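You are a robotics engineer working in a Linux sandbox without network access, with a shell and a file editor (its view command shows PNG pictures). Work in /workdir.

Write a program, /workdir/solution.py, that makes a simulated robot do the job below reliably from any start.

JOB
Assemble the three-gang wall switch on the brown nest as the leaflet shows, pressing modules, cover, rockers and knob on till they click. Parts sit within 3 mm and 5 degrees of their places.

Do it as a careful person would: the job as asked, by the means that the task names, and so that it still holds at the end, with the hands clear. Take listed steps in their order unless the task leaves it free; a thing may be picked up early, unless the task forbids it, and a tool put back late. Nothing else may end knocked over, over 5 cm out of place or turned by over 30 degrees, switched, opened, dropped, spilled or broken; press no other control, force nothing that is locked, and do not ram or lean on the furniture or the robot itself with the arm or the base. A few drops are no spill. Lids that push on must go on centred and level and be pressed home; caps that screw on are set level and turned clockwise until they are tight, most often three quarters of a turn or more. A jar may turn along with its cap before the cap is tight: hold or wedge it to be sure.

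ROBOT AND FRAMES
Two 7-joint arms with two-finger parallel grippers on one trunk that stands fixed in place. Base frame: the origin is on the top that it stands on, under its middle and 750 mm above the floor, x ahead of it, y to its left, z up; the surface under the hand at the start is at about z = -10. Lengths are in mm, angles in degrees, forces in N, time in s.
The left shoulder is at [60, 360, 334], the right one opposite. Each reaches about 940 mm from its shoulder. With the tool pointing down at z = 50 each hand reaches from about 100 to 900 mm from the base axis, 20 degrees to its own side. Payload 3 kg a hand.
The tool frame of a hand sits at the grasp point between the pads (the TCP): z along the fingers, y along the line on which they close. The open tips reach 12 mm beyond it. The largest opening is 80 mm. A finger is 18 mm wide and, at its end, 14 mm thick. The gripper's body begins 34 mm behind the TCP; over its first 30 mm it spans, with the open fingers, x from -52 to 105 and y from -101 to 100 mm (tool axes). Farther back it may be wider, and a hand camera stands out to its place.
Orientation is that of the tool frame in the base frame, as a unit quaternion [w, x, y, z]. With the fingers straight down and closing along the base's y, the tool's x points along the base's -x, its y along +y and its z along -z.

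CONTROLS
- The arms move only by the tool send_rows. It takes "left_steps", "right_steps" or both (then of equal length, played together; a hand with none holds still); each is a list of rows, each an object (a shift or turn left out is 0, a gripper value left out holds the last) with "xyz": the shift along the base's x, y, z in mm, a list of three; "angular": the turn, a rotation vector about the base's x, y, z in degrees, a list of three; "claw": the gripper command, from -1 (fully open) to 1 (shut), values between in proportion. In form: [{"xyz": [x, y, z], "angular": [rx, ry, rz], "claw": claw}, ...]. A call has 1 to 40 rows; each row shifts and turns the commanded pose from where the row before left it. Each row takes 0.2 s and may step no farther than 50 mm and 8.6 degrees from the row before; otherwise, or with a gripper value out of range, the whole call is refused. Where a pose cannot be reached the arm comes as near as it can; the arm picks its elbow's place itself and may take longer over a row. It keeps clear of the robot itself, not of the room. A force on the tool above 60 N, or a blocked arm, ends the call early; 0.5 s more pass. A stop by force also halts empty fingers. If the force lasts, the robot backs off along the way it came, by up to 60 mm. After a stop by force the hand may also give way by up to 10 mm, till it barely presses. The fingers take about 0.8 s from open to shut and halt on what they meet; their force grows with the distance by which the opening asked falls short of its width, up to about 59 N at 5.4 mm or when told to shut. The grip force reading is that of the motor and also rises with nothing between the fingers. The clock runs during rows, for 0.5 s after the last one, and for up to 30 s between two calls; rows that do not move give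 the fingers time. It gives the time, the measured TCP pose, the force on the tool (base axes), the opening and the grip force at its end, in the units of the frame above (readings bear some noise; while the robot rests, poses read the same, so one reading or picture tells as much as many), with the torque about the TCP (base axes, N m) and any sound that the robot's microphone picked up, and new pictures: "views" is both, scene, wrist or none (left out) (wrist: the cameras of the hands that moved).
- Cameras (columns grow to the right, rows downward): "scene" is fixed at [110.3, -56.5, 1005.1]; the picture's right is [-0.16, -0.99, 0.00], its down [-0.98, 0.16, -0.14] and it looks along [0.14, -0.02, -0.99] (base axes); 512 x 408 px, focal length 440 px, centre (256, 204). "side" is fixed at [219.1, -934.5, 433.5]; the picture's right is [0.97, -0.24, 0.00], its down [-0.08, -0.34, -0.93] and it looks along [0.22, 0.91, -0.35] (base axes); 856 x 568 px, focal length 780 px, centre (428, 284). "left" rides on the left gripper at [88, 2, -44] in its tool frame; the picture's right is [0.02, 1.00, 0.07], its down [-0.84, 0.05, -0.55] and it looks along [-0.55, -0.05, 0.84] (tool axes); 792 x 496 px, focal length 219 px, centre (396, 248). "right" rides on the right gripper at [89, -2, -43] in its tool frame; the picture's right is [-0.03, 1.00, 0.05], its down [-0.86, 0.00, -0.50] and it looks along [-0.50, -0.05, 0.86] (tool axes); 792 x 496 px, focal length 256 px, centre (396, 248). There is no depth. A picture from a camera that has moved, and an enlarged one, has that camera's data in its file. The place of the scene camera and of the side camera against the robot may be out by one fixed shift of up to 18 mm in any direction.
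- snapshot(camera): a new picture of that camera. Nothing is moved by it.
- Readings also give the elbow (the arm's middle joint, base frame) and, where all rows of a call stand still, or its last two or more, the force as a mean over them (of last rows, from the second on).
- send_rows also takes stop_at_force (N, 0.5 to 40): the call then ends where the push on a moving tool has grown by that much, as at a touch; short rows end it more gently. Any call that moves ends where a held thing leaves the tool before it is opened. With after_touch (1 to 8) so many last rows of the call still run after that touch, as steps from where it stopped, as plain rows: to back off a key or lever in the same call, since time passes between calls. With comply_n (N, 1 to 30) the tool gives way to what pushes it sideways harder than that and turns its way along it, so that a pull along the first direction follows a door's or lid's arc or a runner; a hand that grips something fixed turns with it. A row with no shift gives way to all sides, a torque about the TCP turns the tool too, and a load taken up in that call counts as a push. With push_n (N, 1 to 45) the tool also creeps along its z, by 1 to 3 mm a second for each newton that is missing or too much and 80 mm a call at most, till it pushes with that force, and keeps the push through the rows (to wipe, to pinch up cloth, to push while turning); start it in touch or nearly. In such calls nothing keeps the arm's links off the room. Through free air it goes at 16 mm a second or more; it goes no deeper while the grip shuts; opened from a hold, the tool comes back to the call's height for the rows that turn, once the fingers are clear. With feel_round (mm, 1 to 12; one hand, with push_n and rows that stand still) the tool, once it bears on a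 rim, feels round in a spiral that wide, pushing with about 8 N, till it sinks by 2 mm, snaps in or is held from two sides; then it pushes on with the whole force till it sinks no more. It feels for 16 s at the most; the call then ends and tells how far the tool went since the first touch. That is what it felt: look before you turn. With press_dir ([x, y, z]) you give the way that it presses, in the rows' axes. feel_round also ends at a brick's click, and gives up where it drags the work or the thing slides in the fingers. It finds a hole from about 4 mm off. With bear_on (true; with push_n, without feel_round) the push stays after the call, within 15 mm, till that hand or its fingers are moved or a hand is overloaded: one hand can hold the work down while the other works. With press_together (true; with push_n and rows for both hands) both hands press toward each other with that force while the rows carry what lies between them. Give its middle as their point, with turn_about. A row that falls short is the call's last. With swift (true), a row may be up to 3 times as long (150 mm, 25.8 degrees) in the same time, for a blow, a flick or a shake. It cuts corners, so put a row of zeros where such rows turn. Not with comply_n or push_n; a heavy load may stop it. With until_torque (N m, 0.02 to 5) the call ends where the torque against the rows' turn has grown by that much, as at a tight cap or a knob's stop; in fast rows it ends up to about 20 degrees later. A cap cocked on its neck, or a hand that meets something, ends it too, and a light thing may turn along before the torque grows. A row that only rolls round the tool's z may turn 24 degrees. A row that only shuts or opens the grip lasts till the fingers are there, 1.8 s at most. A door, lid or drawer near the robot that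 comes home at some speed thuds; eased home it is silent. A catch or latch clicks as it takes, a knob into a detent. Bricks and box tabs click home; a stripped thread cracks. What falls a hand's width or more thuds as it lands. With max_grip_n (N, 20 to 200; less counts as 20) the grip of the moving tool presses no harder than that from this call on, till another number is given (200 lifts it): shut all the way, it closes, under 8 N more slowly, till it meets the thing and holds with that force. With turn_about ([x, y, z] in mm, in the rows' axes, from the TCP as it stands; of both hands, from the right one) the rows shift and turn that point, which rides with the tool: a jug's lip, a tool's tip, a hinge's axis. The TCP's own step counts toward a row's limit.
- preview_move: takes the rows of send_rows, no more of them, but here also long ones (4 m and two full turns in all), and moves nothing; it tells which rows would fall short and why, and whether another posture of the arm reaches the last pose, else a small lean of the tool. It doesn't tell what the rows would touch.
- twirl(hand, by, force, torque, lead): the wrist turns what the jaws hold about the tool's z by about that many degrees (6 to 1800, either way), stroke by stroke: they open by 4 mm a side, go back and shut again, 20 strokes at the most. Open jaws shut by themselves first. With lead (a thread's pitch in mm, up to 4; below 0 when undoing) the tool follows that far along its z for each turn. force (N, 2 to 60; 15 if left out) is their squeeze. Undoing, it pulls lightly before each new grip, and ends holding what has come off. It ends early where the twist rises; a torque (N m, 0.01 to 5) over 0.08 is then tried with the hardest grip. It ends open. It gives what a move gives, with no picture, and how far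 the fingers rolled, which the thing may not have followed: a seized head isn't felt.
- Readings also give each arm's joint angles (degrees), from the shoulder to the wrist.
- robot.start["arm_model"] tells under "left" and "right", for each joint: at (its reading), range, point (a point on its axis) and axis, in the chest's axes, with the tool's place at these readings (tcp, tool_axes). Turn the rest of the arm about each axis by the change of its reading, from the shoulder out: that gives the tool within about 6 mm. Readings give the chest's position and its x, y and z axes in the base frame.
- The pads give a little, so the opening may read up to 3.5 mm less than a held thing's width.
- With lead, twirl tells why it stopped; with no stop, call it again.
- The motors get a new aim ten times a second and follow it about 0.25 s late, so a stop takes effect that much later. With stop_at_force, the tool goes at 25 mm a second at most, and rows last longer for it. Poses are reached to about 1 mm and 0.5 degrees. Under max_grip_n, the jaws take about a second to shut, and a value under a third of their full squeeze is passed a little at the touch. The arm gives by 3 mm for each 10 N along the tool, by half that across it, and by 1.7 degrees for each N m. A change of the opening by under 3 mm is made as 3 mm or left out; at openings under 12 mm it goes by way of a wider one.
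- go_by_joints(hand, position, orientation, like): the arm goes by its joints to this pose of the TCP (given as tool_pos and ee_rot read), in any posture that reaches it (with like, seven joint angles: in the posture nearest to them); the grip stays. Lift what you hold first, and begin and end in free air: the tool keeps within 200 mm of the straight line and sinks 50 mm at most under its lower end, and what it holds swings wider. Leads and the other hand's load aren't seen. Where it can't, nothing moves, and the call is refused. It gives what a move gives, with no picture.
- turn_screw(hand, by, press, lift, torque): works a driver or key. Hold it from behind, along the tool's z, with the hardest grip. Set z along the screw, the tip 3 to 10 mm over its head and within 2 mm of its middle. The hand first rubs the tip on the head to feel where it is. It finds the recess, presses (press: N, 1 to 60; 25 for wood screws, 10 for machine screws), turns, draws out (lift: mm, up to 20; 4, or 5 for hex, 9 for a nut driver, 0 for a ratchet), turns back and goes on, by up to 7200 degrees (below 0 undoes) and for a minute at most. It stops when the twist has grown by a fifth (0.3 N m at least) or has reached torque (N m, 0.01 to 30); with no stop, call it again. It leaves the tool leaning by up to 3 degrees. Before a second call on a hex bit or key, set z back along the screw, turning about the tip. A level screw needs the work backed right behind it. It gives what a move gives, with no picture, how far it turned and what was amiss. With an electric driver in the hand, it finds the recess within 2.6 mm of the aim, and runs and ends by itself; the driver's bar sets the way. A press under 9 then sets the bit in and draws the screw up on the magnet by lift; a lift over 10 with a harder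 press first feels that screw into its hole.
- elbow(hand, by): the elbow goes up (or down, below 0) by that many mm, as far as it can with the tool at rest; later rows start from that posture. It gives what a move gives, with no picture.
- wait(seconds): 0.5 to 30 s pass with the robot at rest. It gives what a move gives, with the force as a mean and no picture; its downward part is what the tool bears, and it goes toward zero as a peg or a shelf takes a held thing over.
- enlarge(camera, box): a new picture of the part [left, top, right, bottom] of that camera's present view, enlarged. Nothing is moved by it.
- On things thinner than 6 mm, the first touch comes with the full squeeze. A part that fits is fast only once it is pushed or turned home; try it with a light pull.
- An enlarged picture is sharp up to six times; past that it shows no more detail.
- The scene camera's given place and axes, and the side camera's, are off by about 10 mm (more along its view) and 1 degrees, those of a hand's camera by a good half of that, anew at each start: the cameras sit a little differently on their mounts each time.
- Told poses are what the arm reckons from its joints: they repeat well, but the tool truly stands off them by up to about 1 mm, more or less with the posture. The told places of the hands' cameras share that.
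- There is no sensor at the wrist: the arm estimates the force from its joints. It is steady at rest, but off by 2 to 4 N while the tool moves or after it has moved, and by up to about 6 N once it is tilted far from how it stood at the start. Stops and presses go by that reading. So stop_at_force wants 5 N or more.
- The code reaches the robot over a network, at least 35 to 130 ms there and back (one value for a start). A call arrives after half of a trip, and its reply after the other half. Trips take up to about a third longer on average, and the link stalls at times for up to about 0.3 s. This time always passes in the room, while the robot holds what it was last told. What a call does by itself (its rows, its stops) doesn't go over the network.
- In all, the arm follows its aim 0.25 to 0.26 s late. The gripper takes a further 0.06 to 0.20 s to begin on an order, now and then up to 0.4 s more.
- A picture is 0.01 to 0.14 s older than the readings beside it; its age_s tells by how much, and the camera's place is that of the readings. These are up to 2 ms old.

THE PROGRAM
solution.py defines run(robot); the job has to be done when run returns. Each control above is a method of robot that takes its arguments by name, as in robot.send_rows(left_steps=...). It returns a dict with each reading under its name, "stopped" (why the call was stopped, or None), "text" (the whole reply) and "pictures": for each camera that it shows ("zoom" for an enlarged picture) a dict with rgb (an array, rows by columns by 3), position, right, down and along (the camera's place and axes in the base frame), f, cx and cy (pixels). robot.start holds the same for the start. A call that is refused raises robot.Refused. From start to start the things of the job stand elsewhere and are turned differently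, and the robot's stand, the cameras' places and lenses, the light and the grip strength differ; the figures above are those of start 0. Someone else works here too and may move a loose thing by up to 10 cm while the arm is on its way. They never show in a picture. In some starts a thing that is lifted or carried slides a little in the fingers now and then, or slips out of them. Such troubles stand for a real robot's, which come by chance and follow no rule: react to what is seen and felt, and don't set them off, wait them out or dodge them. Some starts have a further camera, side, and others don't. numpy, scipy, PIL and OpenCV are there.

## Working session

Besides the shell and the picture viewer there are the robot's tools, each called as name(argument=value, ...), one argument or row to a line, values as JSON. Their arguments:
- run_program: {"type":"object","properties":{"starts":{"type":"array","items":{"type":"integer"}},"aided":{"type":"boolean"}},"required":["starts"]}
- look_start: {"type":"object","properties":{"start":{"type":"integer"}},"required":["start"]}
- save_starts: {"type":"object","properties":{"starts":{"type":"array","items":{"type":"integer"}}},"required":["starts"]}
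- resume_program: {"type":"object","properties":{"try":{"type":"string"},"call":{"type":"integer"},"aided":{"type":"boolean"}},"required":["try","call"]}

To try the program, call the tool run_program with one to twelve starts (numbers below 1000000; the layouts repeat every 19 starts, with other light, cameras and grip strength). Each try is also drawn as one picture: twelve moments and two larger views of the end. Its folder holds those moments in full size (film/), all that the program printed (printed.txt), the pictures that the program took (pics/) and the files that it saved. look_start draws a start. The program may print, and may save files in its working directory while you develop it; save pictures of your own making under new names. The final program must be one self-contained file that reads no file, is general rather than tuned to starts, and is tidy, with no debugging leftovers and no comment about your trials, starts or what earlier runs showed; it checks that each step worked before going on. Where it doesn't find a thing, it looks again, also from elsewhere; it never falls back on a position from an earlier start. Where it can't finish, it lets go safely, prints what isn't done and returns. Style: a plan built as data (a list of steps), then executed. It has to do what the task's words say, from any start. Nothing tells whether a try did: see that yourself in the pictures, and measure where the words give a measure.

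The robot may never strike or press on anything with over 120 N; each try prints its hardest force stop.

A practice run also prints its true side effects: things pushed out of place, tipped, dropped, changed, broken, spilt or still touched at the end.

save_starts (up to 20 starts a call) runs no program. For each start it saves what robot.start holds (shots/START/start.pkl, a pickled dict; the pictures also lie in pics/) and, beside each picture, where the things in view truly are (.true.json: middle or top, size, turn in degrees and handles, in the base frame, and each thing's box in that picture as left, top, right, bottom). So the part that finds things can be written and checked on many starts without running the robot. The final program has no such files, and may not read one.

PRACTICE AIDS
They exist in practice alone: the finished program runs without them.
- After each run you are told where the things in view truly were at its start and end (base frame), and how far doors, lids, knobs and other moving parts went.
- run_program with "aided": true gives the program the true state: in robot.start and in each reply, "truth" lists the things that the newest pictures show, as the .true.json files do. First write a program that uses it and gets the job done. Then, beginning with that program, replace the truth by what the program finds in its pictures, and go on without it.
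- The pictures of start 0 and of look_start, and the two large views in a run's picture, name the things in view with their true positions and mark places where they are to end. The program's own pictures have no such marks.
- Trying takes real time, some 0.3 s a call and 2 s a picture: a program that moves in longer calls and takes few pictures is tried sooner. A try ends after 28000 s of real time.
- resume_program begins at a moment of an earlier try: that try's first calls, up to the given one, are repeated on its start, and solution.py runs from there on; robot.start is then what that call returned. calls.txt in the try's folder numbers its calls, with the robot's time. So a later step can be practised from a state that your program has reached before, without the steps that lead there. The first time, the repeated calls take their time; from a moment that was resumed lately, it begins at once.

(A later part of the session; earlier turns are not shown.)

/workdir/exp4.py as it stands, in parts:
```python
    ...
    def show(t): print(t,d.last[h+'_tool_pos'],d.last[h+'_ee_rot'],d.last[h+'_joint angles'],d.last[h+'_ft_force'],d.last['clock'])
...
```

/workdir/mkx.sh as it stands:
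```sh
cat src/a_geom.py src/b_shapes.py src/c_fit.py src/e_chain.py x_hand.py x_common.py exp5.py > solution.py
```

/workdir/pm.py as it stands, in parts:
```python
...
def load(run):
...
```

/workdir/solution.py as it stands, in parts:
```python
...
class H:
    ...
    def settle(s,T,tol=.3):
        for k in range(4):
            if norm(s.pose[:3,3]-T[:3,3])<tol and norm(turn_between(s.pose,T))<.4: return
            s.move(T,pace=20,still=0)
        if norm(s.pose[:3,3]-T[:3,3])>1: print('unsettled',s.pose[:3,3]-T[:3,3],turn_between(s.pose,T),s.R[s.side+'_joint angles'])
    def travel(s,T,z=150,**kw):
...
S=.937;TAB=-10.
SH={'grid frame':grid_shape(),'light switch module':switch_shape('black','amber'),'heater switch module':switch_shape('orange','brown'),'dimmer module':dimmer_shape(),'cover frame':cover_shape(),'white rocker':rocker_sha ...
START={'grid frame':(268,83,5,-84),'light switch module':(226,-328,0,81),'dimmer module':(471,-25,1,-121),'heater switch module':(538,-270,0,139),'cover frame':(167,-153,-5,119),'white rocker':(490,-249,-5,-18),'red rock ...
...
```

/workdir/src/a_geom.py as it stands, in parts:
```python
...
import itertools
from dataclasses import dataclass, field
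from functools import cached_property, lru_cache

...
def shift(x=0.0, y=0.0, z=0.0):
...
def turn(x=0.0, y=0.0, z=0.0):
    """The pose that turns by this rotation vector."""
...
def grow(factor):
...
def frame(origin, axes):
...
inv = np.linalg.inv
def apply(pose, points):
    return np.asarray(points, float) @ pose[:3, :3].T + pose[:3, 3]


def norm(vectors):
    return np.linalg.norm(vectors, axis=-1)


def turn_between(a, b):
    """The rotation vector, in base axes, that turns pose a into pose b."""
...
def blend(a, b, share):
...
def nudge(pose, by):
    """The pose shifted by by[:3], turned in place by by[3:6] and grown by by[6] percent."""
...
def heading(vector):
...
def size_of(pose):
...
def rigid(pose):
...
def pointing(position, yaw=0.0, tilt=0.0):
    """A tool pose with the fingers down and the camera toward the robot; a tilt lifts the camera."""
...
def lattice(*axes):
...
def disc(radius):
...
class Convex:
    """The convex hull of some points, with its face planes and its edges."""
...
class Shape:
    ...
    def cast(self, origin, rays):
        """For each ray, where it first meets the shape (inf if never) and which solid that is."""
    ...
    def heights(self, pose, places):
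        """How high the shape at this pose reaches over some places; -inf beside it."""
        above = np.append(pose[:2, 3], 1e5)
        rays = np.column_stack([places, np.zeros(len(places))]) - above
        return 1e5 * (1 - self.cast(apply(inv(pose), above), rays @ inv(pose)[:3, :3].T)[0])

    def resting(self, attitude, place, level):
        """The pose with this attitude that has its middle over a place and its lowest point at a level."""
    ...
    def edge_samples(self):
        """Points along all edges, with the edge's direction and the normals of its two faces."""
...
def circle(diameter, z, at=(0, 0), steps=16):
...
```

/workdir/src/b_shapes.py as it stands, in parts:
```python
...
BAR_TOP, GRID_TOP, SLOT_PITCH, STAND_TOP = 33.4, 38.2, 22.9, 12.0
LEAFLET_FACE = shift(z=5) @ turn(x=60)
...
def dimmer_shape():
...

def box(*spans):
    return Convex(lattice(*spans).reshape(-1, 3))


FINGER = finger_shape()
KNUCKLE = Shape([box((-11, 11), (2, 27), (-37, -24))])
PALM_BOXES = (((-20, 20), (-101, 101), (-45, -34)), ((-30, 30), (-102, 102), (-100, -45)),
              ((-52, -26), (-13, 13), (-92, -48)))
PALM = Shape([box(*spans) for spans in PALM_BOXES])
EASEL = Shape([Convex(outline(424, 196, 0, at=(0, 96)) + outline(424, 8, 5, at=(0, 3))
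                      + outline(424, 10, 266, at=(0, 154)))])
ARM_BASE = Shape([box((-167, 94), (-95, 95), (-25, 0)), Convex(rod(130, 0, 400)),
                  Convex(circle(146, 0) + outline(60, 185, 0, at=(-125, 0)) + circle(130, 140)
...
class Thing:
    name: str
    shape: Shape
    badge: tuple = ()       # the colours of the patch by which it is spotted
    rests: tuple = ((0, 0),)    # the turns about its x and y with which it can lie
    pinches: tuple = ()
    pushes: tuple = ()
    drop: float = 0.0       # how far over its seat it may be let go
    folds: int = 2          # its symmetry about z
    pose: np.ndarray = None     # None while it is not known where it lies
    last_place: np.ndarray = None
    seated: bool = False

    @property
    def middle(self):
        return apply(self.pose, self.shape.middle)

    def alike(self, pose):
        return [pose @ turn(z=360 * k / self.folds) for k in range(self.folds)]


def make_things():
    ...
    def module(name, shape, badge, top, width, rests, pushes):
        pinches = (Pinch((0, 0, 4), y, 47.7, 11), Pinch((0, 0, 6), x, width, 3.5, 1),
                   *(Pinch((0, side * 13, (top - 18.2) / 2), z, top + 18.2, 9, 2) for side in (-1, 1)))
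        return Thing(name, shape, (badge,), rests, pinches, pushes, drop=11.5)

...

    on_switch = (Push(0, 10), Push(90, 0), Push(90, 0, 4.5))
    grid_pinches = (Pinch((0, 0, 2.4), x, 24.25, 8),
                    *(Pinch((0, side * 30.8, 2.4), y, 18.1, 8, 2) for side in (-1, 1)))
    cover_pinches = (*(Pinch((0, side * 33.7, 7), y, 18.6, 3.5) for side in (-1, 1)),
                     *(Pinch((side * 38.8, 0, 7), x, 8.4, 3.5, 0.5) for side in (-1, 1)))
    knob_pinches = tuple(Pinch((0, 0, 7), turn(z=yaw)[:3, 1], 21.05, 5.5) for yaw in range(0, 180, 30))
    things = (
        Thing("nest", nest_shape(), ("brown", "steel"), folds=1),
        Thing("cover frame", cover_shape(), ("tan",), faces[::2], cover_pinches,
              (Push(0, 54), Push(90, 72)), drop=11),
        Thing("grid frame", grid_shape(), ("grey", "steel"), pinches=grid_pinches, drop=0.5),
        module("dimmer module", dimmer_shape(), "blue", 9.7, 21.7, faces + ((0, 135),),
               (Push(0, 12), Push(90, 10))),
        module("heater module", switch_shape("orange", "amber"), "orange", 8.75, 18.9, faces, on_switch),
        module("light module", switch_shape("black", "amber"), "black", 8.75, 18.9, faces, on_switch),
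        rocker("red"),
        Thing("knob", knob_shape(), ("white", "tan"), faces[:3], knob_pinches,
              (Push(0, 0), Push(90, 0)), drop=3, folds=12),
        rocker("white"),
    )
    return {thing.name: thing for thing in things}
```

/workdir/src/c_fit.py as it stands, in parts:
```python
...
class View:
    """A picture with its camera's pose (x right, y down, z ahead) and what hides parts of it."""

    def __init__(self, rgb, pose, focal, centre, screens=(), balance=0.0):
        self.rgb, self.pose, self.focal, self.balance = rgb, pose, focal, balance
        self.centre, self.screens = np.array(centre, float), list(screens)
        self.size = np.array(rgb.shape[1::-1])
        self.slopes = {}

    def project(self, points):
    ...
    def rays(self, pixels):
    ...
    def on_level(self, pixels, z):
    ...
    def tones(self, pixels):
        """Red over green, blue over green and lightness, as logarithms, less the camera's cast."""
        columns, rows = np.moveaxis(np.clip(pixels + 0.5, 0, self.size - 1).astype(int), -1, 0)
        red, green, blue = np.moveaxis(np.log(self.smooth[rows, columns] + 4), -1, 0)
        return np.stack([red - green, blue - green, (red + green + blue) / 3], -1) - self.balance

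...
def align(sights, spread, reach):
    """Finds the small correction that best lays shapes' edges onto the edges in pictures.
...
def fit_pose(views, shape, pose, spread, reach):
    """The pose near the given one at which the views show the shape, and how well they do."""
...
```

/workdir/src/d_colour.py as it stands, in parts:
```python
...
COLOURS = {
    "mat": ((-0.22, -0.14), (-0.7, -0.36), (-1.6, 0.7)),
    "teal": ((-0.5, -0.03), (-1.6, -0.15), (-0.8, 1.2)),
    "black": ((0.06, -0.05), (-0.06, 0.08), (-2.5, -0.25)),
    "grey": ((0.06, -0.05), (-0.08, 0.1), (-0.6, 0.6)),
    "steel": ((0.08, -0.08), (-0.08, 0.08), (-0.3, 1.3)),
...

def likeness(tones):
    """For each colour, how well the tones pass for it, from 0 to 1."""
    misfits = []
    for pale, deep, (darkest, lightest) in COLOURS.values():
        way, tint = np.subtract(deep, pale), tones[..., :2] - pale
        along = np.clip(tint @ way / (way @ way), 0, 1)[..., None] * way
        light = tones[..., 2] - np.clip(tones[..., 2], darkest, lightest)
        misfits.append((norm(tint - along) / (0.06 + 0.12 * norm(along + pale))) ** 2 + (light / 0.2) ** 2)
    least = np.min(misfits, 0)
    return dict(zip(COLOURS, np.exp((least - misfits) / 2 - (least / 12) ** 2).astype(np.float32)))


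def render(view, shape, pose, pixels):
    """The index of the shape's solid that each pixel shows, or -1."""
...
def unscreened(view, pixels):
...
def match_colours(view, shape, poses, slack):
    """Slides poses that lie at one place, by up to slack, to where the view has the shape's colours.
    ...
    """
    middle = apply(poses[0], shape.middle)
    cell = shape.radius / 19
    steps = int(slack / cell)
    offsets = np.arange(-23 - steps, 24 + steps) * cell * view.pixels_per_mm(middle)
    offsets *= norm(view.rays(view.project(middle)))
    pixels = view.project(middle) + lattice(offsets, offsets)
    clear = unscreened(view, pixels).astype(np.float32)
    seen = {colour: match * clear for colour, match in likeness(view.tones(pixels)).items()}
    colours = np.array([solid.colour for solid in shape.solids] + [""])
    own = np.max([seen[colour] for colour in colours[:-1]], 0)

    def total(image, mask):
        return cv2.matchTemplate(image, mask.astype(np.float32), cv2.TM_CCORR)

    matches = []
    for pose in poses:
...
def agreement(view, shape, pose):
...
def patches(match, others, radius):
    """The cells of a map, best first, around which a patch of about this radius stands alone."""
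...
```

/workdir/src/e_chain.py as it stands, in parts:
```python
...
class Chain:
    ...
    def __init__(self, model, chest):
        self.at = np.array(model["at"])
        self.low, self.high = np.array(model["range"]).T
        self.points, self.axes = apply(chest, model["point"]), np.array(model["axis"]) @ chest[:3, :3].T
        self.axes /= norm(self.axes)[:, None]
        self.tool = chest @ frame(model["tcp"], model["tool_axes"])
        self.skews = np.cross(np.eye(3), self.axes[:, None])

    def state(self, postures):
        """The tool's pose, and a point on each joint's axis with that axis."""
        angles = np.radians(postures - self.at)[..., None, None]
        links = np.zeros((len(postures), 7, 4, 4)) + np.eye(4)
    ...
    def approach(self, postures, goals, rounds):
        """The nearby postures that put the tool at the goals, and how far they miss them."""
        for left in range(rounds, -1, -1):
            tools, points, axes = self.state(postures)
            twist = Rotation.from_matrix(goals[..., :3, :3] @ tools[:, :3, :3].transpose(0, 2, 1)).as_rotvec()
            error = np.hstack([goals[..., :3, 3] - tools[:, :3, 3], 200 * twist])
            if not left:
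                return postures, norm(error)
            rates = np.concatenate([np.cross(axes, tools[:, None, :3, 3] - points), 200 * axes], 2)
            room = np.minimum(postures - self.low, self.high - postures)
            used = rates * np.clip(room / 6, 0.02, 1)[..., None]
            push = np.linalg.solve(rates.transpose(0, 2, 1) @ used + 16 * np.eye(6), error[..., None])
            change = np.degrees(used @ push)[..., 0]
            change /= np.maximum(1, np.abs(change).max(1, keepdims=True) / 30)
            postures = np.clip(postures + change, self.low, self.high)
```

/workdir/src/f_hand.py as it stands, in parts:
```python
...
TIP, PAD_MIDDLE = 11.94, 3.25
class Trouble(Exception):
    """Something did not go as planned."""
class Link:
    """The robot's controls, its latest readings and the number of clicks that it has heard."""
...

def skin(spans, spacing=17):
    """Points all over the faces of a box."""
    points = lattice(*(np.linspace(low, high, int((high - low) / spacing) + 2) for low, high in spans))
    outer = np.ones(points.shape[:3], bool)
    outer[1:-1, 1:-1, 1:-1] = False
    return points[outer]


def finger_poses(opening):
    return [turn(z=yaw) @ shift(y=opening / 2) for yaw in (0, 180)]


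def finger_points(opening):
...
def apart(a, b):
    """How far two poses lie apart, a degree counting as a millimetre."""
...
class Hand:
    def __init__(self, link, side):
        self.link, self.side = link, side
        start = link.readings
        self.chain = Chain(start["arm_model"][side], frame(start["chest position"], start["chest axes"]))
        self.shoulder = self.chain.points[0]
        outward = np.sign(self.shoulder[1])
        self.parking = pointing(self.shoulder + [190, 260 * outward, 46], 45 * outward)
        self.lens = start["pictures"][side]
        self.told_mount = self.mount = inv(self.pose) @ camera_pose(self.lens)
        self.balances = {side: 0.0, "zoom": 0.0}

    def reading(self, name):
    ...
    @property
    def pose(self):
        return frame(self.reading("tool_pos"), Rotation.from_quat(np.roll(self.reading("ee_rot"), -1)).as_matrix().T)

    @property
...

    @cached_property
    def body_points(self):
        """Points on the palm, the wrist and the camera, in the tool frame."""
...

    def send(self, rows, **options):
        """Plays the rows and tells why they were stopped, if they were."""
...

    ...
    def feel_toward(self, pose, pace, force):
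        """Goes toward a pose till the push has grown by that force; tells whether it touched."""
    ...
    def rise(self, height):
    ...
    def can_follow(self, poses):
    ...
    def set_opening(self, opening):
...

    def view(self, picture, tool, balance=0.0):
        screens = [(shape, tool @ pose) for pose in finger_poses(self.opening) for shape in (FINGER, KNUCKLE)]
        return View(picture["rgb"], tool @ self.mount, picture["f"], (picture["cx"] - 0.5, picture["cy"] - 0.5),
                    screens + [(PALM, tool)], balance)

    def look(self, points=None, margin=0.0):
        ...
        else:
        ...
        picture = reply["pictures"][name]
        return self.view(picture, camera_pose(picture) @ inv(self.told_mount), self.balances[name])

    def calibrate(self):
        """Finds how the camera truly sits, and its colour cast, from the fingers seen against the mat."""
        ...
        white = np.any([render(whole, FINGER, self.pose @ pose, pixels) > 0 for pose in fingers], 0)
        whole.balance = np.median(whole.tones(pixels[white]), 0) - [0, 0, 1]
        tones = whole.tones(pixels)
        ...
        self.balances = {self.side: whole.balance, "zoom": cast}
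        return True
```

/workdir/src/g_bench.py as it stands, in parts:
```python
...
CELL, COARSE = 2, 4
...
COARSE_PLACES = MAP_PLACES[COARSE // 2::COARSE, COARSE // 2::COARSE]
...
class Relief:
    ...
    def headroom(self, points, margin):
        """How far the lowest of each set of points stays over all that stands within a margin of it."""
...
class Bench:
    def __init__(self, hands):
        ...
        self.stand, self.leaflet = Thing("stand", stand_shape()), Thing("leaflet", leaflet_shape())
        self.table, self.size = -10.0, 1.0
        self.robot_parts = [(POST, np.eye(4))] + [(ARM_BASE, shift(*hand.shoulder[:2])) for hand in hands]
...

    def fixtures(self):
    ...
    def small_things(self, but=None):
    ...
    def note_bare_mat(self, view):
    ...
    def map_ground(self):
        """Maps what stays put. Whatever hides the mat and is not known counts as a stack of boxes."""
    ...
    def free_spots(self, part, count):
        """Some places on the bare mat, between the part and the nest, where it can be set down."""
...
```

View /workdir/v/a.png

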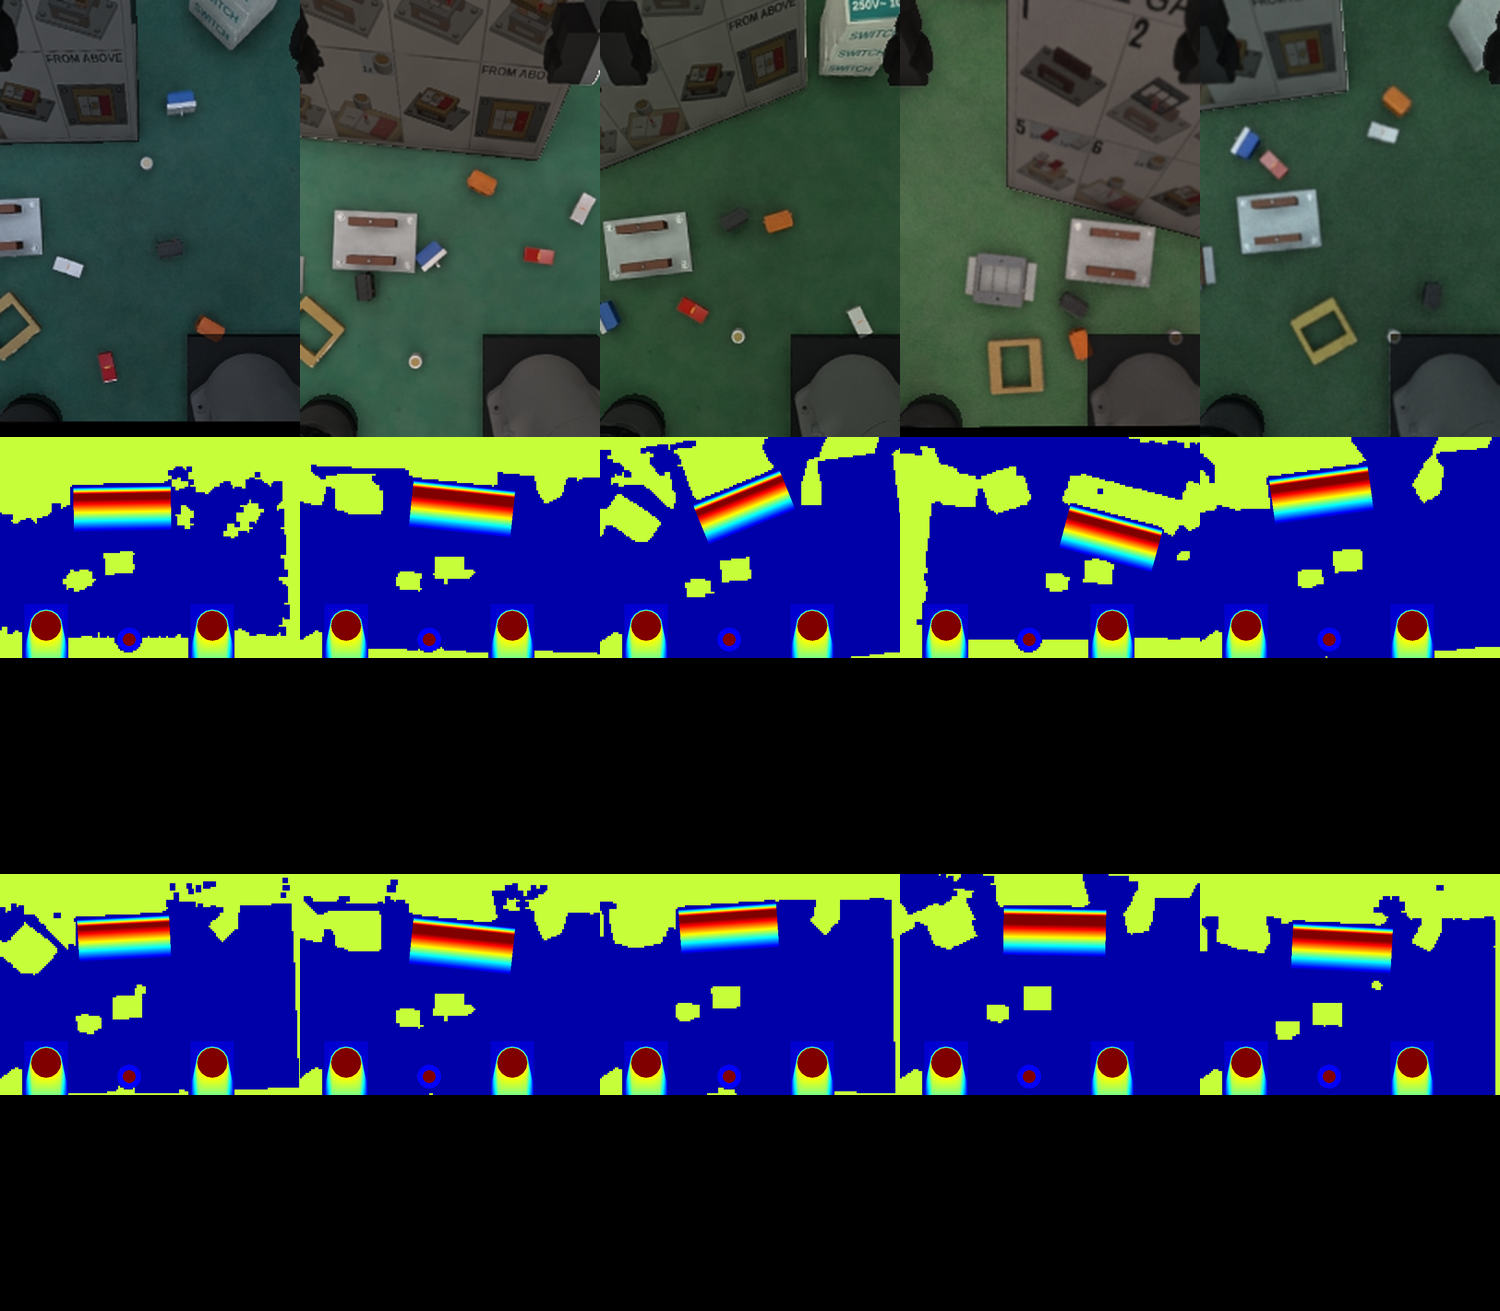

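```bash
cd /workdir && python3 - <<'E'
def sub(f,*pairs):
    s=open('src/'+f).read()
    for a,b in zip(pairs[::2],pairs[1::2]):
        assert s.count(a)==1,(f,a,s.count(a));s=s.replace(a,b)
    open('src/'+f,'w').write(s)
open('ed.py','w').write('''def sub(f,*pairs):
    s=open('/workdir/src/'+f).read()
    for a,b in zip(pairs[::2],pairs[1::2]):
        assert s.count(a)==1,(f,a,s.count(a));s=s.replace(a,b)
    open('/workdir/src/'+f,'w').write(s)
def between(f,a,b,new):
    s=open('/workdir/src/'+f).read();assert s.count(a)==1,(a,s.count(a));i=s.index(a);j=s.index(b,i+1) if b else len(s)
    open('/workdir/src/'+f,'w').write(s[:i]+new+s[j:])
''')
sub('c_fit.py','''screens=(), balance=0.0):
        self.rgb, self.pose, self.focal, self.balance = rgb, pose, focal, balance''','''screens=(), cast=0.0, mat=None):
        self.rgb, self.pose, self.focal, self.cast, self.mat = rgb, pose, focal, cast, mat''','- self.balance','- self.cast',
'''    """A picture with its camera's pose (x right, y down, z ahead) and what hides parts of it."""''',
'''    """A picture with its camera's pose (x right, y down, z ahead), the shapes that screen parts of it,
    its colour cast and the tint that the mat has in it."""''')
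sub('d_colour.py','''    "mat": ((-0.22, -0.14), (-0.7, -0.36), (-1.6, 0.7)),
    "teal": ((-0.5, -0.03), (-1.6, -0.15), (-0.8, 1.2)),''','''    "teal": ((-0.9, -0.06), (-1.8, -0.15), (-0.4, 1.2)),''',
'''def likeness(tones):
    """For each colour, how well the tones pass for it, from 0 to 1."""
    misfits = []
    for pale, deep, (darkest, lightest) in COLOURS.values():''','''def likeness(view, pixels):
    """For each colour and the mat, how well the pixels pass for it, from 0 to 1."""
    colours = {**COLOURS, "mat": (0.5 * view.mat, 1.5 * view.mat, (-1.6, 0.8))}
    tones, misfits = view.tones(pixels), []
    for pale, deep, (darkest, lightest) in colours.values():''','dict(zip(COLOURS,','dict(zip(colours,','likeness(view.tones(pixels))','likeness(view, pixels)')
sub('g_bench.py','likeness(view.tones(pixels))','likeness(view, pixels)','-10.0, 1.0','-10.0, 0.98')
sub('b_shapes.py','box((-167, 94), (-95, 95), (-25, 0))','box((-160, 84), (-85, 85), (-25, 0))',
'''def box(*spans):
    return Convex(lattice(*spans).reshape(-1, 3))
''','''def box(*spans):
    return Convex(lattice(*spans).reshape(-1, 3))


def skin(spans, spacing=16):
    """Points all over the faces of a box."""
    points = lattice(*(np.linspace(low, high, int((high - low) / spacing) + 2) for low, high in spans))
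    outer = np.ones(points.shape[:3], bool)
    outer[1:-1, 1:-1, 1:-1] = False
    return points[outer]
''','''EASEL =''','''CAMERA_BOXES = (((72, 104), (-20, 20), (-58, -43)), ((72, 116), (-20, 20), (-87, -56)),
                ((35, 66), (-7, 7), (-110, -79)))
HAND_POINTS = np.vstack([*map(skin, PALM_BOXES + CAMERA_BOXES), *(circle(96, z) for z in range(-260, -99, 32))])
EASEL =''','("brown", "steel"), folds','("steel", "brown"), folds','("white", "tan")','("tan", "white")',
'Thing(name, shape, (badge,), rests','Thing(name, shape, badge, rests','dimmer_shape(), "blue", 9.7','dimmer_shape(), ("blue", "white"), 9.7','"amber"), "orange", 8.75','"amber"), ("orange",), 8.75','"amber"), "black", 8.75','"amber"), ("black", "grey"), 8.75',
'# the colours of the patch by which it is spotted','# the colours by which it is spotted')
s=open('src/f_hand.py').read()
a=s.index('def skin(');b=s.index('def finger_poses');s=s[:a]+s[b:]
a=s.index('    @cached_property\n    def body_points');b=s.index('    def send(');s=s[:a]+s[b:]
a=s.index('        whole.balance = np.median');b=s.index('        return True')
s=s[:a]+'''        whole.cast = np.median(whole.tones(pixels[white]), 0)
        tones = whole.tones(pixels)
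        mat = np.median(tones[(tones[:, 0] < -0.15) & (tones[:, 0] + tones[:, 1] < -0.25)], 0)
        whole.cast[2] += mat[2]
        same_pixels = whole.project(part.pose[:3, 3] + part.rays(pixels))
        self.casts = {self.side: whole.cast, "zoom": np.median(part.tones(pixels) - whole.tones(same_pixels), 0)}
        self.mat = mat[:2]
'''+s[b:]
s=s.replace('self.balances = {side: 0.0, "zoom": 0.0}','self.casts, self.mat = {side: 0.0, "zoom": 0.0}, None').replace('tool, balance=0.0','tool, cast=0.0').replace('tool)], balance)','tool)], cast, self.mat)').replace('self.balances[name]','self.casts[name]')
open('src/f_hand.py','w').write(s)
sub('e_chain.py','''        self.skews = np.cross(np.eye(3), self.axes[:, None])
''','''        self.skews = np.cross(np.eye(3), self.axes[:, None])
        self.seeds = np.array([[swing, 10, 0, 140, 0, 30, roll] for swing in range(-120, 121, 20)
                               for roll in np.linspace(self.low[6] + 20, self.high[6] - 20, 9)])
        self.seed_tools = self.state(self.seeds)[0]
''','''            postures = np.clip(postures + change, self.low, self.high)
''','''            postures = np.clip(postures + change, self.low, self.high)

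    def solve(self, goals):
        """Postures with the elbow up that put the tool at the goals, and how far they miss them."""
        unlike = (((goals[:, None, :3] - self.seed_tools[:, :3]) * [0, 1, 0, 0.01]) ** 2).sum((2, 3))
        return self.approach(self.seeds[unlike.argmin(1)], goals, 12)

    def underside(self, postures):
        """Points around the lower half of the elbow, the forearm and the wrist."""
        _, points, axes = self.state(postures)
        elbow, wrist = points[:, 3], points[:, 4]
        centres = [*np.linspace(elbow, wrist, 6), wrist + 60 * axes[:, 5], wrist - 60 * axes[:, 5]]
        ball = np.array(circle(120, 0, steps=8) + circle(85, -42, steps=8) + [[0, 0, -60]])
        return (np.stack(centres, 1)[:, :, None] + ball).reshape(len(postures), -1, 3)
''')
sub('a_geom.py','''    return np.asarray(points, float) @ pose[:3, :3].T + pose[:3, 3]
''','''    return np.asarray(points, float) @ pose[:3, :3].T + pose[:3, 3]


def apply_each(poses, points):
    return points @ poses[:, :3, :3].transpose(0, 2, 1) + poses[:, None, :3, 3]
''')
E
cat > src/h_plan.py <<'E'
# ----------------------------------------------------------------------------------------------
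# Ways through free air
# ----------------------------------------------------------------------------------------------


def strain(hand, tools, relief):
    """How awkward each tool pose is for the arm: 0 if it is easy, infinite if it cannot be taken."""
    costs = np.full(len(tools), np.inf)
    free = relief.headroom(apply_each(tools, HAND_POINTS), 6) > 4
    if free.any():
        postures, misses = hand.chain.solve(tools[free])
        fits = (misses < 0.5) & (relief.headroom(hand.chain.underside(postures), 6) > 0)
        costs[free] = np.where(fits, 4 * np.clip(1 - hand.chain.margin(postures) / 18, 0, 1) ** 2, np.inf)
    return costs + 0.7 * (relief.headroom(apply_each(tools, HAND_POINTS), 20) < 4)


def sweep(a, b, spin, stops):
    """Poses from a to b through stops, each a position and the share of the turn that is made by then."""
    lean = turn_between(a, turn(z=-spin) @ b)
    stops = [[*a[:3, 3], 0], *stops, [*b[:3, 3], 1]]
    steps = [stops[0]]
    for begin, end in itertools.pairwise(np.array(stops)):
        count = int(max(norm(end[:3] - begin[:3]) / 28, (end[3] - begin[3]) * np.hypot(spin, norm(lean)) / 8)) + 1
        steps += list(np.linspace(begin, end, count + 1)[1:])
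    steps = np.array(steps)
    poses = np.tile(a, (len(steps), 1, 1))
    turns = [Rotation.from_rotvec(steps[:, 3:] * way, degrees=True).as_matrix() for way in ([0, 0, spin], lean)]
    poses[:, :3, :3] = turns[0] @ turns[1] @ a[:3, :3]
    poses[:, :3, 3] = steps[:, :3]
    return poses


def lifted(poses, relief, tips, margin):
    """The same way, raised just enough to clear the relief, with upright legs at both ends."""
    room = np.minimum(relief.headroom(apply_each(poses, HAND_POINTS), margin) - 14,
                      relief.headroom(apply_each(poses, tips), margin) - 12)
    need = ndimage.maximum_filter1d(poses[:, 2, 3] - room, 3)
    need = np.maximum(need, poses[:, 2, 3])
    raised = poses.copy()
    raised[:, 2, 3] = np.minimum(np.maximum.accumulate(need), np.maximum.accumulate(need[::-1])[::-1])
    legs = [np.linspace(a, b, int(np.ceil(abs(a[2, 3] - b[2, 3]) / 30)) + 1)[1:]
            for a, b in ((poses[0], raised[0]), (raised[-1], poses[-1]))]
    return np.concatenate([legs[0], raised, raised[-1:], legs[1]])


def routes(hand, posture, a, b, relief, tips, then=()):
    """The ways, best first, on which the hand gets from a to b and can go on to the poses in `then`.

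    tips: points on the fingers and on what they hold. Yields each way with the posture at the very end.
    """
    spin = (heading(b[:3, 1]) - heading(a[:3, 1]) + 180) % 360 - 180
    choices = [[]]
    for share in (0.1, 0.5, 0.9):
        between = blend(a, b, share)[:3, 3]
        via = [*apply(shift(*hand.shoulder) @ turn(z=heading(between - hand.shoulder)), [380, 0, 0])[:2], between[2]]
        choices += [[[*via, share]], [[*via, 0], [*via, 1]]]
    for margin, some in itertools.product((20, 6), (choices[:1], choices[1:])):
        ways = [lifted(sweep(a, b, way_round, stops), relief, tips, margin)
                for way_round in (spin, spin - np.copysign(360, spin)) for stops in some]
        goals = [[*way, *then] for way in ways]
        postures, worst, tightest = np.tile(posture, (len(ways), 1)), 0, 15
        for step in range(max(map(len, goals))):
            postures, misses = hand.chain.approach(postures, np.array([way[:step + 1][-1] for way in goals]), 3)
            worst = np.maximum(worst, np.maximum(misses, -relief.headroom(hand.chain.underside(postures), 0)))
            tightest = np.minimum(tightest, hand.chain.margin(postures))
        for index in np.argsort([len(way) for way in ways] - 2 * tightest):
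            if worst[index] < 2:
                yield ways[index], postures[index]


class Arms:
    """Both hands, of which one works while the other is parked."""

    def __init__(self, link):
        self.left, self.right = self.hands = [Hand(link, side) for side in ("left", "right")]
        self.bench = Bench(self.hands)
        self.active = self.right

    def way_to(self, hand, pose, then=(), load=()):
        """A way for the hand that the robot confirms, or None. Parks the other hand if there may be one."""
        tips = np.vstack([finger_points(hand.opening), *load])
        ways = routes(hand, hand.reading("joint angles"), hand.pose, pose, self.bench.relief(), tips, then)
        for way, _ in itertools.islice(ways, 4):
            self.activate(hand)
            if hand.can_follow([*way, *then]):
                return way
        return None

    def activate(self, hand):
        if hand is not self.active:
            self.park()
            self.active = hand

    def park(self):
        way = self.way_to(self.active, self.active.parking)
        if way is None:
            raise Trouble(f"the {self.active.side} hand finds no way out")
        self.active.move(*way, within=5)

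    def go_to_any(self, poses, costs=0.0, above=0.0):
        """Takes the handiest hand to so far above the best of these poses and returns that pose's index."""
        relief = self.bench.relief()
        table = np.array([strain(hand, np.array(poses), relief) + costs + 1.5 * (hand is not self.active)
                          + [apart(hand.pose, pose) / 400 for pose in poses] for hand in self.hands])
        for side, index in zip(*np.unravel_index(np.argsort(table, None)[:8], table.shape)):
            hand, pose = self.hands[side], poses[index]
            way = self.way_to(hand, shift(z=above) @ pose, [pose]) if np.isfinite(table[side, index]) else None
            if way is not None:
                hand.move(*way)
                return index
        raise Trouble("neither hand can get there")


# ----------------------------------------------------------------------------------------------
# Choosing grips and moves
# ----------------------------------------------------------------------------------------------

PLAY, LOOK_HEIGHT = 3.2, 38
TILTS = (-27, -24, -21, -12, 0, 12, 24, 36, 48)


@dataclass(eq=False)
class Grip:
    hold: np.ndarray    # the tool's pose in the part's frame
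    width: float
    cost: float


@dataclass(eq=False)
class Move:
    hand: Hand
    grip: Grip
    take: np.ndarray    # the tool's pose where it grips
    goal: np.ndarray    # the part's pose where it is put
    cost: float
    to_seat: bool = False


def grips(part, pose, relief):
    """The grips in which the fingers get around a part that lies at this pose."""
    found = []
    for pinch in part.pinches:
        point, axis = apply(pose, pinch.point), rigid(pose)[:3, :3] @ pinch.axis
        if abs(axis[2]) > 0.45:
            continue
        width = pinch.width * size_of(pose)
        fingers = np.vstack([finger_points(width), finger_points(width + 2 * PLAY)])
        down = axis[2] * axis - [0, 0, 1]
        for across, tilt in itertools.product((axis, -axis), TILTS):
            lean = turn(y=tilt) @ shift(z=-PAD_MIDDLE)
            tool = frame(point, [np.cross(across, down), across, down]) @ lean
            depth = apply(lean, FINGER.points)[:, 2].max()
            bite = min(pinch.bite, depth, depth + relief.headroom(apply(tool, fingers), 2) - 1.2)
            tool = shift(z=depth - bite) @ tool
            own = apply(inv(tool) @ pose, part.shape.edge_samples[0][::2])
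            beside = np.column_stack([own[:, 0], np.abs(own[:, 1]) - width / 2 - PLAY, own[:, 2]])
            if bite > 0.8 and all(solid.distance(points).min() > 0 for shape, points in
                                  ((FINGER, beside), (KNUCKLE, beside), (PALM, own)) for solid in shape.solids):
                cost = pinch.cost + abs(tilt) / 30 + 2 * (1 - bite / min(pinch.bite, depth))
                found.append(Grip(inv(rigid(pose)) @ tool, width, cost))
    return found


def release_gaps(tools, width, relief):
    """How far over these poses the fingers must stay to open freely."""
    fingers = np.vstack([finger_points(width + 2), finger_points(width + 2 * PLAY)])
    return np.maximum(0.7 - relief.headroom(apply_each(tools, fingers), 0), 0)


def moves(hands, part, pose, goals, drop, relief):
    """The moves, best first, that take a part from a pose to one of the goals and let it fall no more than drop."""
    options = grips(part, pose, relief)
    if not options or not len(goals):
        return []
    found = []
    takes = rigid(pose) @ np.array([grip.hold for grip in options])
    for hand in hands:
        pairs = []
        for grip, take, cost in zip(options, takes, strain(hand, takes, relief)):
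            tools = goals @ grip.hold
            fair = np.flatnonzero((tools[:, 2, 2] < -0.3) & (np.abs(tools[:, 2, 1]) < 0.1) & np.isfinite(cost))
            pairs += [(Move(hand, grip, take, goals[index], cost + grip.cost + gap / 5), shift(z=gap) @ tools[index])
                      for index, gap in zip(fair, release_gaps(tools[fair], grip.width, relief)) if gap <= drop]
        if pairs:
            for (move, _), cost in zip(pairs, strain(hand, np.array([tool for _, tool in pairs]), relief)):
                move.cost += cost
                found += [move] if np.isfinite(cost) else []
    return sorted(found, key=lambda move: move.cost)


def hover_height(part, goal, size, relief):
    """How far over its goal a part clears all that stands around that."""
    return max(-relief.headroom(apply(goal @ grow(size), part.shape.edge_samples[0]), 6), 0) + 13


def load_points(part, hold, size):
    return apply(inv(hold) @ grow(size), np.vstack([part.shape.points, part.shape.edge_samples[0][::6]]))


class Planner:
    """Finds the next move for a part: straight to its seat, or else to where it can be gripped better."""

    def __init__(self, arms):
        self.arms, self.bench = arms, arms.bench

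    def candidates(self, part, seat, relief):
        hands, seats = self.arms.hands, np.array(part.alike(seat))

        def handiest(options):
            return sorted(options, key=lambda move: move.cost + 0.5 * (move.hand is not self.arms.active)
                          + min(apart(move.hand.pose, shift(z=LOOK_HEIGHT) @ move.take) / 50, 0.5)
                          + apart(move.take, move.goal @ move.grip.hold) / 300
                          + norm(turn_between(move.take, move.goal @ move.grip.hold)) / 300)

        direct = [replace(move, to_seat=True)
                  for move in handiest(moves(hands, part, part.pose, seats, part.drop, relief))[:10]]
        yield from (move for move in direct if move.cost < 6)
        attitudes = {tuple(attitude[2, :3].round(2)): attitude for x, y in part.rests for lean in (0, -9, 9)
                     for attitude in part.alike(turn(y=lean) @ turn(x=x, y=y))[::part.folds // 2]}
        places = np.array([rigid(part.shape.resting(turn(z=yaw) @ attitude @ grow(self.bench.size), spot, self.bench.table))
                           for spot in self.bench.free_spots(part, 3) for yaw in range(0, 360, 45)
                           for attitude in attitudes.values() if attitude[2, 2] > rigid(part.pose)[2, 2] - 0.3])
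        detours = [replace(move, cost=move.cost + norm(turn_between(move.goal, rigid(self.settled(part, move.goal)))) / 8
                           - 2 * move.goal[2, 2]) for move in moves(hands, part, part.pose, places, 3, relief)]
        distinct = {}
        for move in handiest(detours):
            distinct.setdefault((move.hand, move.goal.tobytes()), move)
        detours = list(distinct.values())[:24]
        yield from (move for move in detours
                    if moves(hands, part, self.settled(part, move.goal), seats, part.drop, relief))
        yield from (move for move in direct if move.cost >= 6)
        yield from detours

    def settled(self, part, pose):
        """The pose that a part takes when it is let go on the table at this one."""
        ups = np.array([attitude[2, :3] for x, y in part.rests for attitude in part.alike(turn(x=x, y=y))])
        up = pose[:3, :3] @ ups[np.argmax(ups @ pose[2, :3])]
        tip_over = turn(*Rotation.align_vectors([0, 0, 1], up)[0].as_rotvec(degrees=True))
        pose = pose @ grow(self.bench.size)
        return part.shape.resting(tip_over @ pose, apply(pose, part.shape.middle), self.bench.table)

    def next_move(self, part, seat):
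        """The move, and the way to the place over the part from which it begins."""
        around, others = self.bench.relief(), self.bench.relief(part)
        approaches = {}
        for move in self.candidates(part, seat, others):
            hand, grip = move.hand, move.grip
            if (hand, grip) not in approaches:
                approaches[hand, grip] = list(itertools.islice(routes(
                    hand, hand.reading("joint angles"), hand.pose, shift(z=LOOK_HEIGHT) @ move.take, around,
                    finger_points(hand.opening), [move.take]), 1))
            put = move.goal @ grip.hold
            hover = shift(z=hover_height(part, move.goal, self.bench.size, others)) @ put
            tips = np.vstack([finger_points(grip.width), load_points(part, grip.hold, self.bench.size)])
            for approach, posture in approaches[hand, grip]:
                for carry, _ in itertools.islice(routes(hand, posture, move.take, hover, others, tips, [put]), 2):
                    self.arms.activate(hand)
                    if hand.can_follow([*approach, move.take, *carry, put]):
                        return move, approach
        raise Trouble(f"no hand can take the {part.name} from where it lies")


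E
sed -i 's/^from dataclasses import dataclass, field/from dataclasses import dataclass, replace/; s/^from functools import cached_property, lru_cache/from functools import cached_property/' src/a_geom.py
cat > src/i_scout.py <<'E'
# ----------------------------------------------------------------------------------------------
# Looking for things, and reading the leaflet
# ----------------------------------------------------------------------------------------------

SURE = 0.3      # the least product of edge and colour match at which a thing counts as seen
OVERVIEWS = [pointing((380, y, 380), 0, 28) for y in (-460, -200, 60)]
STATIONS = [(340, -200), (340, 60), (340, -460), (340, 320), (200, -660), (520, -300), (520, 150),
            (150, -100), (150, 150), (450, -660), (300, 600)]

# Where the leaflet draws the three slots, left to right: the modules' tops and fronts in its
# third panel, and the finished switch from above.
MODULE_TOPS = np.array([(39.3, 218), (51.5, 214.5), (63.3, 210)])
MODULE_FRONTS = np.array([(34, 204.7), (45.7, 200.7), (57.3, 197.3)])
FROM_ABOVE = np.array([(136.7, 63.7), (151.3, 63.7), (166.3, 63.7)])
MODULE_LOOKS = {"light module": ((MODULE_TOPS, "black"), (MODULE_FRONTS, "black")),
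                "dimmer module": ((MODULE_TOPS, "white"), (MODULE_FRONTS, "blue")),
                "heater module": ((MODULE_TOPS, "orange"), (MODULE_FRONTS, "orange"))}
CAP_LOOKS = {"white rocker": ((FROM_ABOVE + (0, 3.5), "white"), (FROM_ABOVE - (0, 3.5), "white")),
             "red rocker": ((FROM_ABOVE + (0, 8), "red"), (FROM_ABOVE - (0, 8), "red")),
             "knob": ((FROM_ABOVE + (0, 2.5), "amber"), (FROM_ABOVE - (0, 2.5), "tan"))}


def on_leaflet(places):
    return apply(LEAFLET_FACE, np.insert(np.reshape(places, (-1, 2)).astype(float), 2, 0, 1))


def spot_leaflet(views, table):
    """The rough pose of the big white board that leans back, facing the robot."""
    inner = on_leaflet(lattice(np.linspace(-195, 195, 9), np.linspace(12, 260, 6)))
    outer = np.vstack([on_leaflet(lattice([-226, 226], np.linspace(12, 240, 6))),
                       on_leaflet(lattice(np.linspace(-195, 195, 9), [-20]))])
    points = np.vstack([inner, outer])
    weights = np.concatenate([np.full(len(inner), 1 / len(inner)), np.full(len(outer), -1 / len(outer))])
    pixels = lattice(*(np.arange(0.0, length, 4) for length in views[0].size))
    maps = [cv2.blur((likeness(view, pixels)["white"] - 0.5) * unscreened(view, pixels), (3, 3)) for view in views]
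    tries = lattice(np.arange(250, 800, 25), np.arange(-600, 601, 25), np.arange(-140, -39, 10), [1.0]).reshape(-1, 4)
    random = np.random.default_rng(0)
    for scatter in (1, 0.5, 0.25, 0):
        flat = (points[:, 0] + 1j * points[:, 1]) * tries[:, 3:] * np.exp(1j * np.radians(tries[:, 2:3]))
        world = np.stack([flat.real + tries[:, :1], flat.imag + tries[:, 1:2], table + points[:, 2] * tries[:, 3:]], -1)
        score = sum(ndimage.map_coordinates(white, np.moveaxis(view.project(world) / 4, -1, 0), order=0) @ weights
                    for white, view in zip(maps, views))
        tries = np.repeat(tries[np.argsort(-score)[:20]], 60, 0) + scatter * random.normal(0, [12, 12, 4, 0.04], (1200, 4))
    x, y, yaw, _ = tries.mean(0)
    return shift(x, y, table) @ turn(z=yaw)


def read_order(view, pose, looks):
    """Which of the named parts the leaflet shows in which slot, left to right; None if that is not clear."""
    slides = lattice(np.arange(-4, 5), np.arange(-4, 5)).reshape(-1, 1, 2)
    patch = lattice(np.linspace(-3, 3, 5), np.linspace(-1.5, 1.5, 5)).reshape(-1, 2)

    def match(place, colour):
        pixels = view.project(apply(pose, on_leaflet(place + slides + patch)))
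        return likeness(view, pixels)[colour].reshape(len(slides), -1).mean(1)

    fits = {(name, slot): sum(match(places[slot], colour) for places, colour in marks)
            for name, marks in looks.items() for slot in range(3)}
    (best, order), (second, _), *_ = sorted(((sum(fits[name, slot] for slot, name in enumerate(order)).max(), order)
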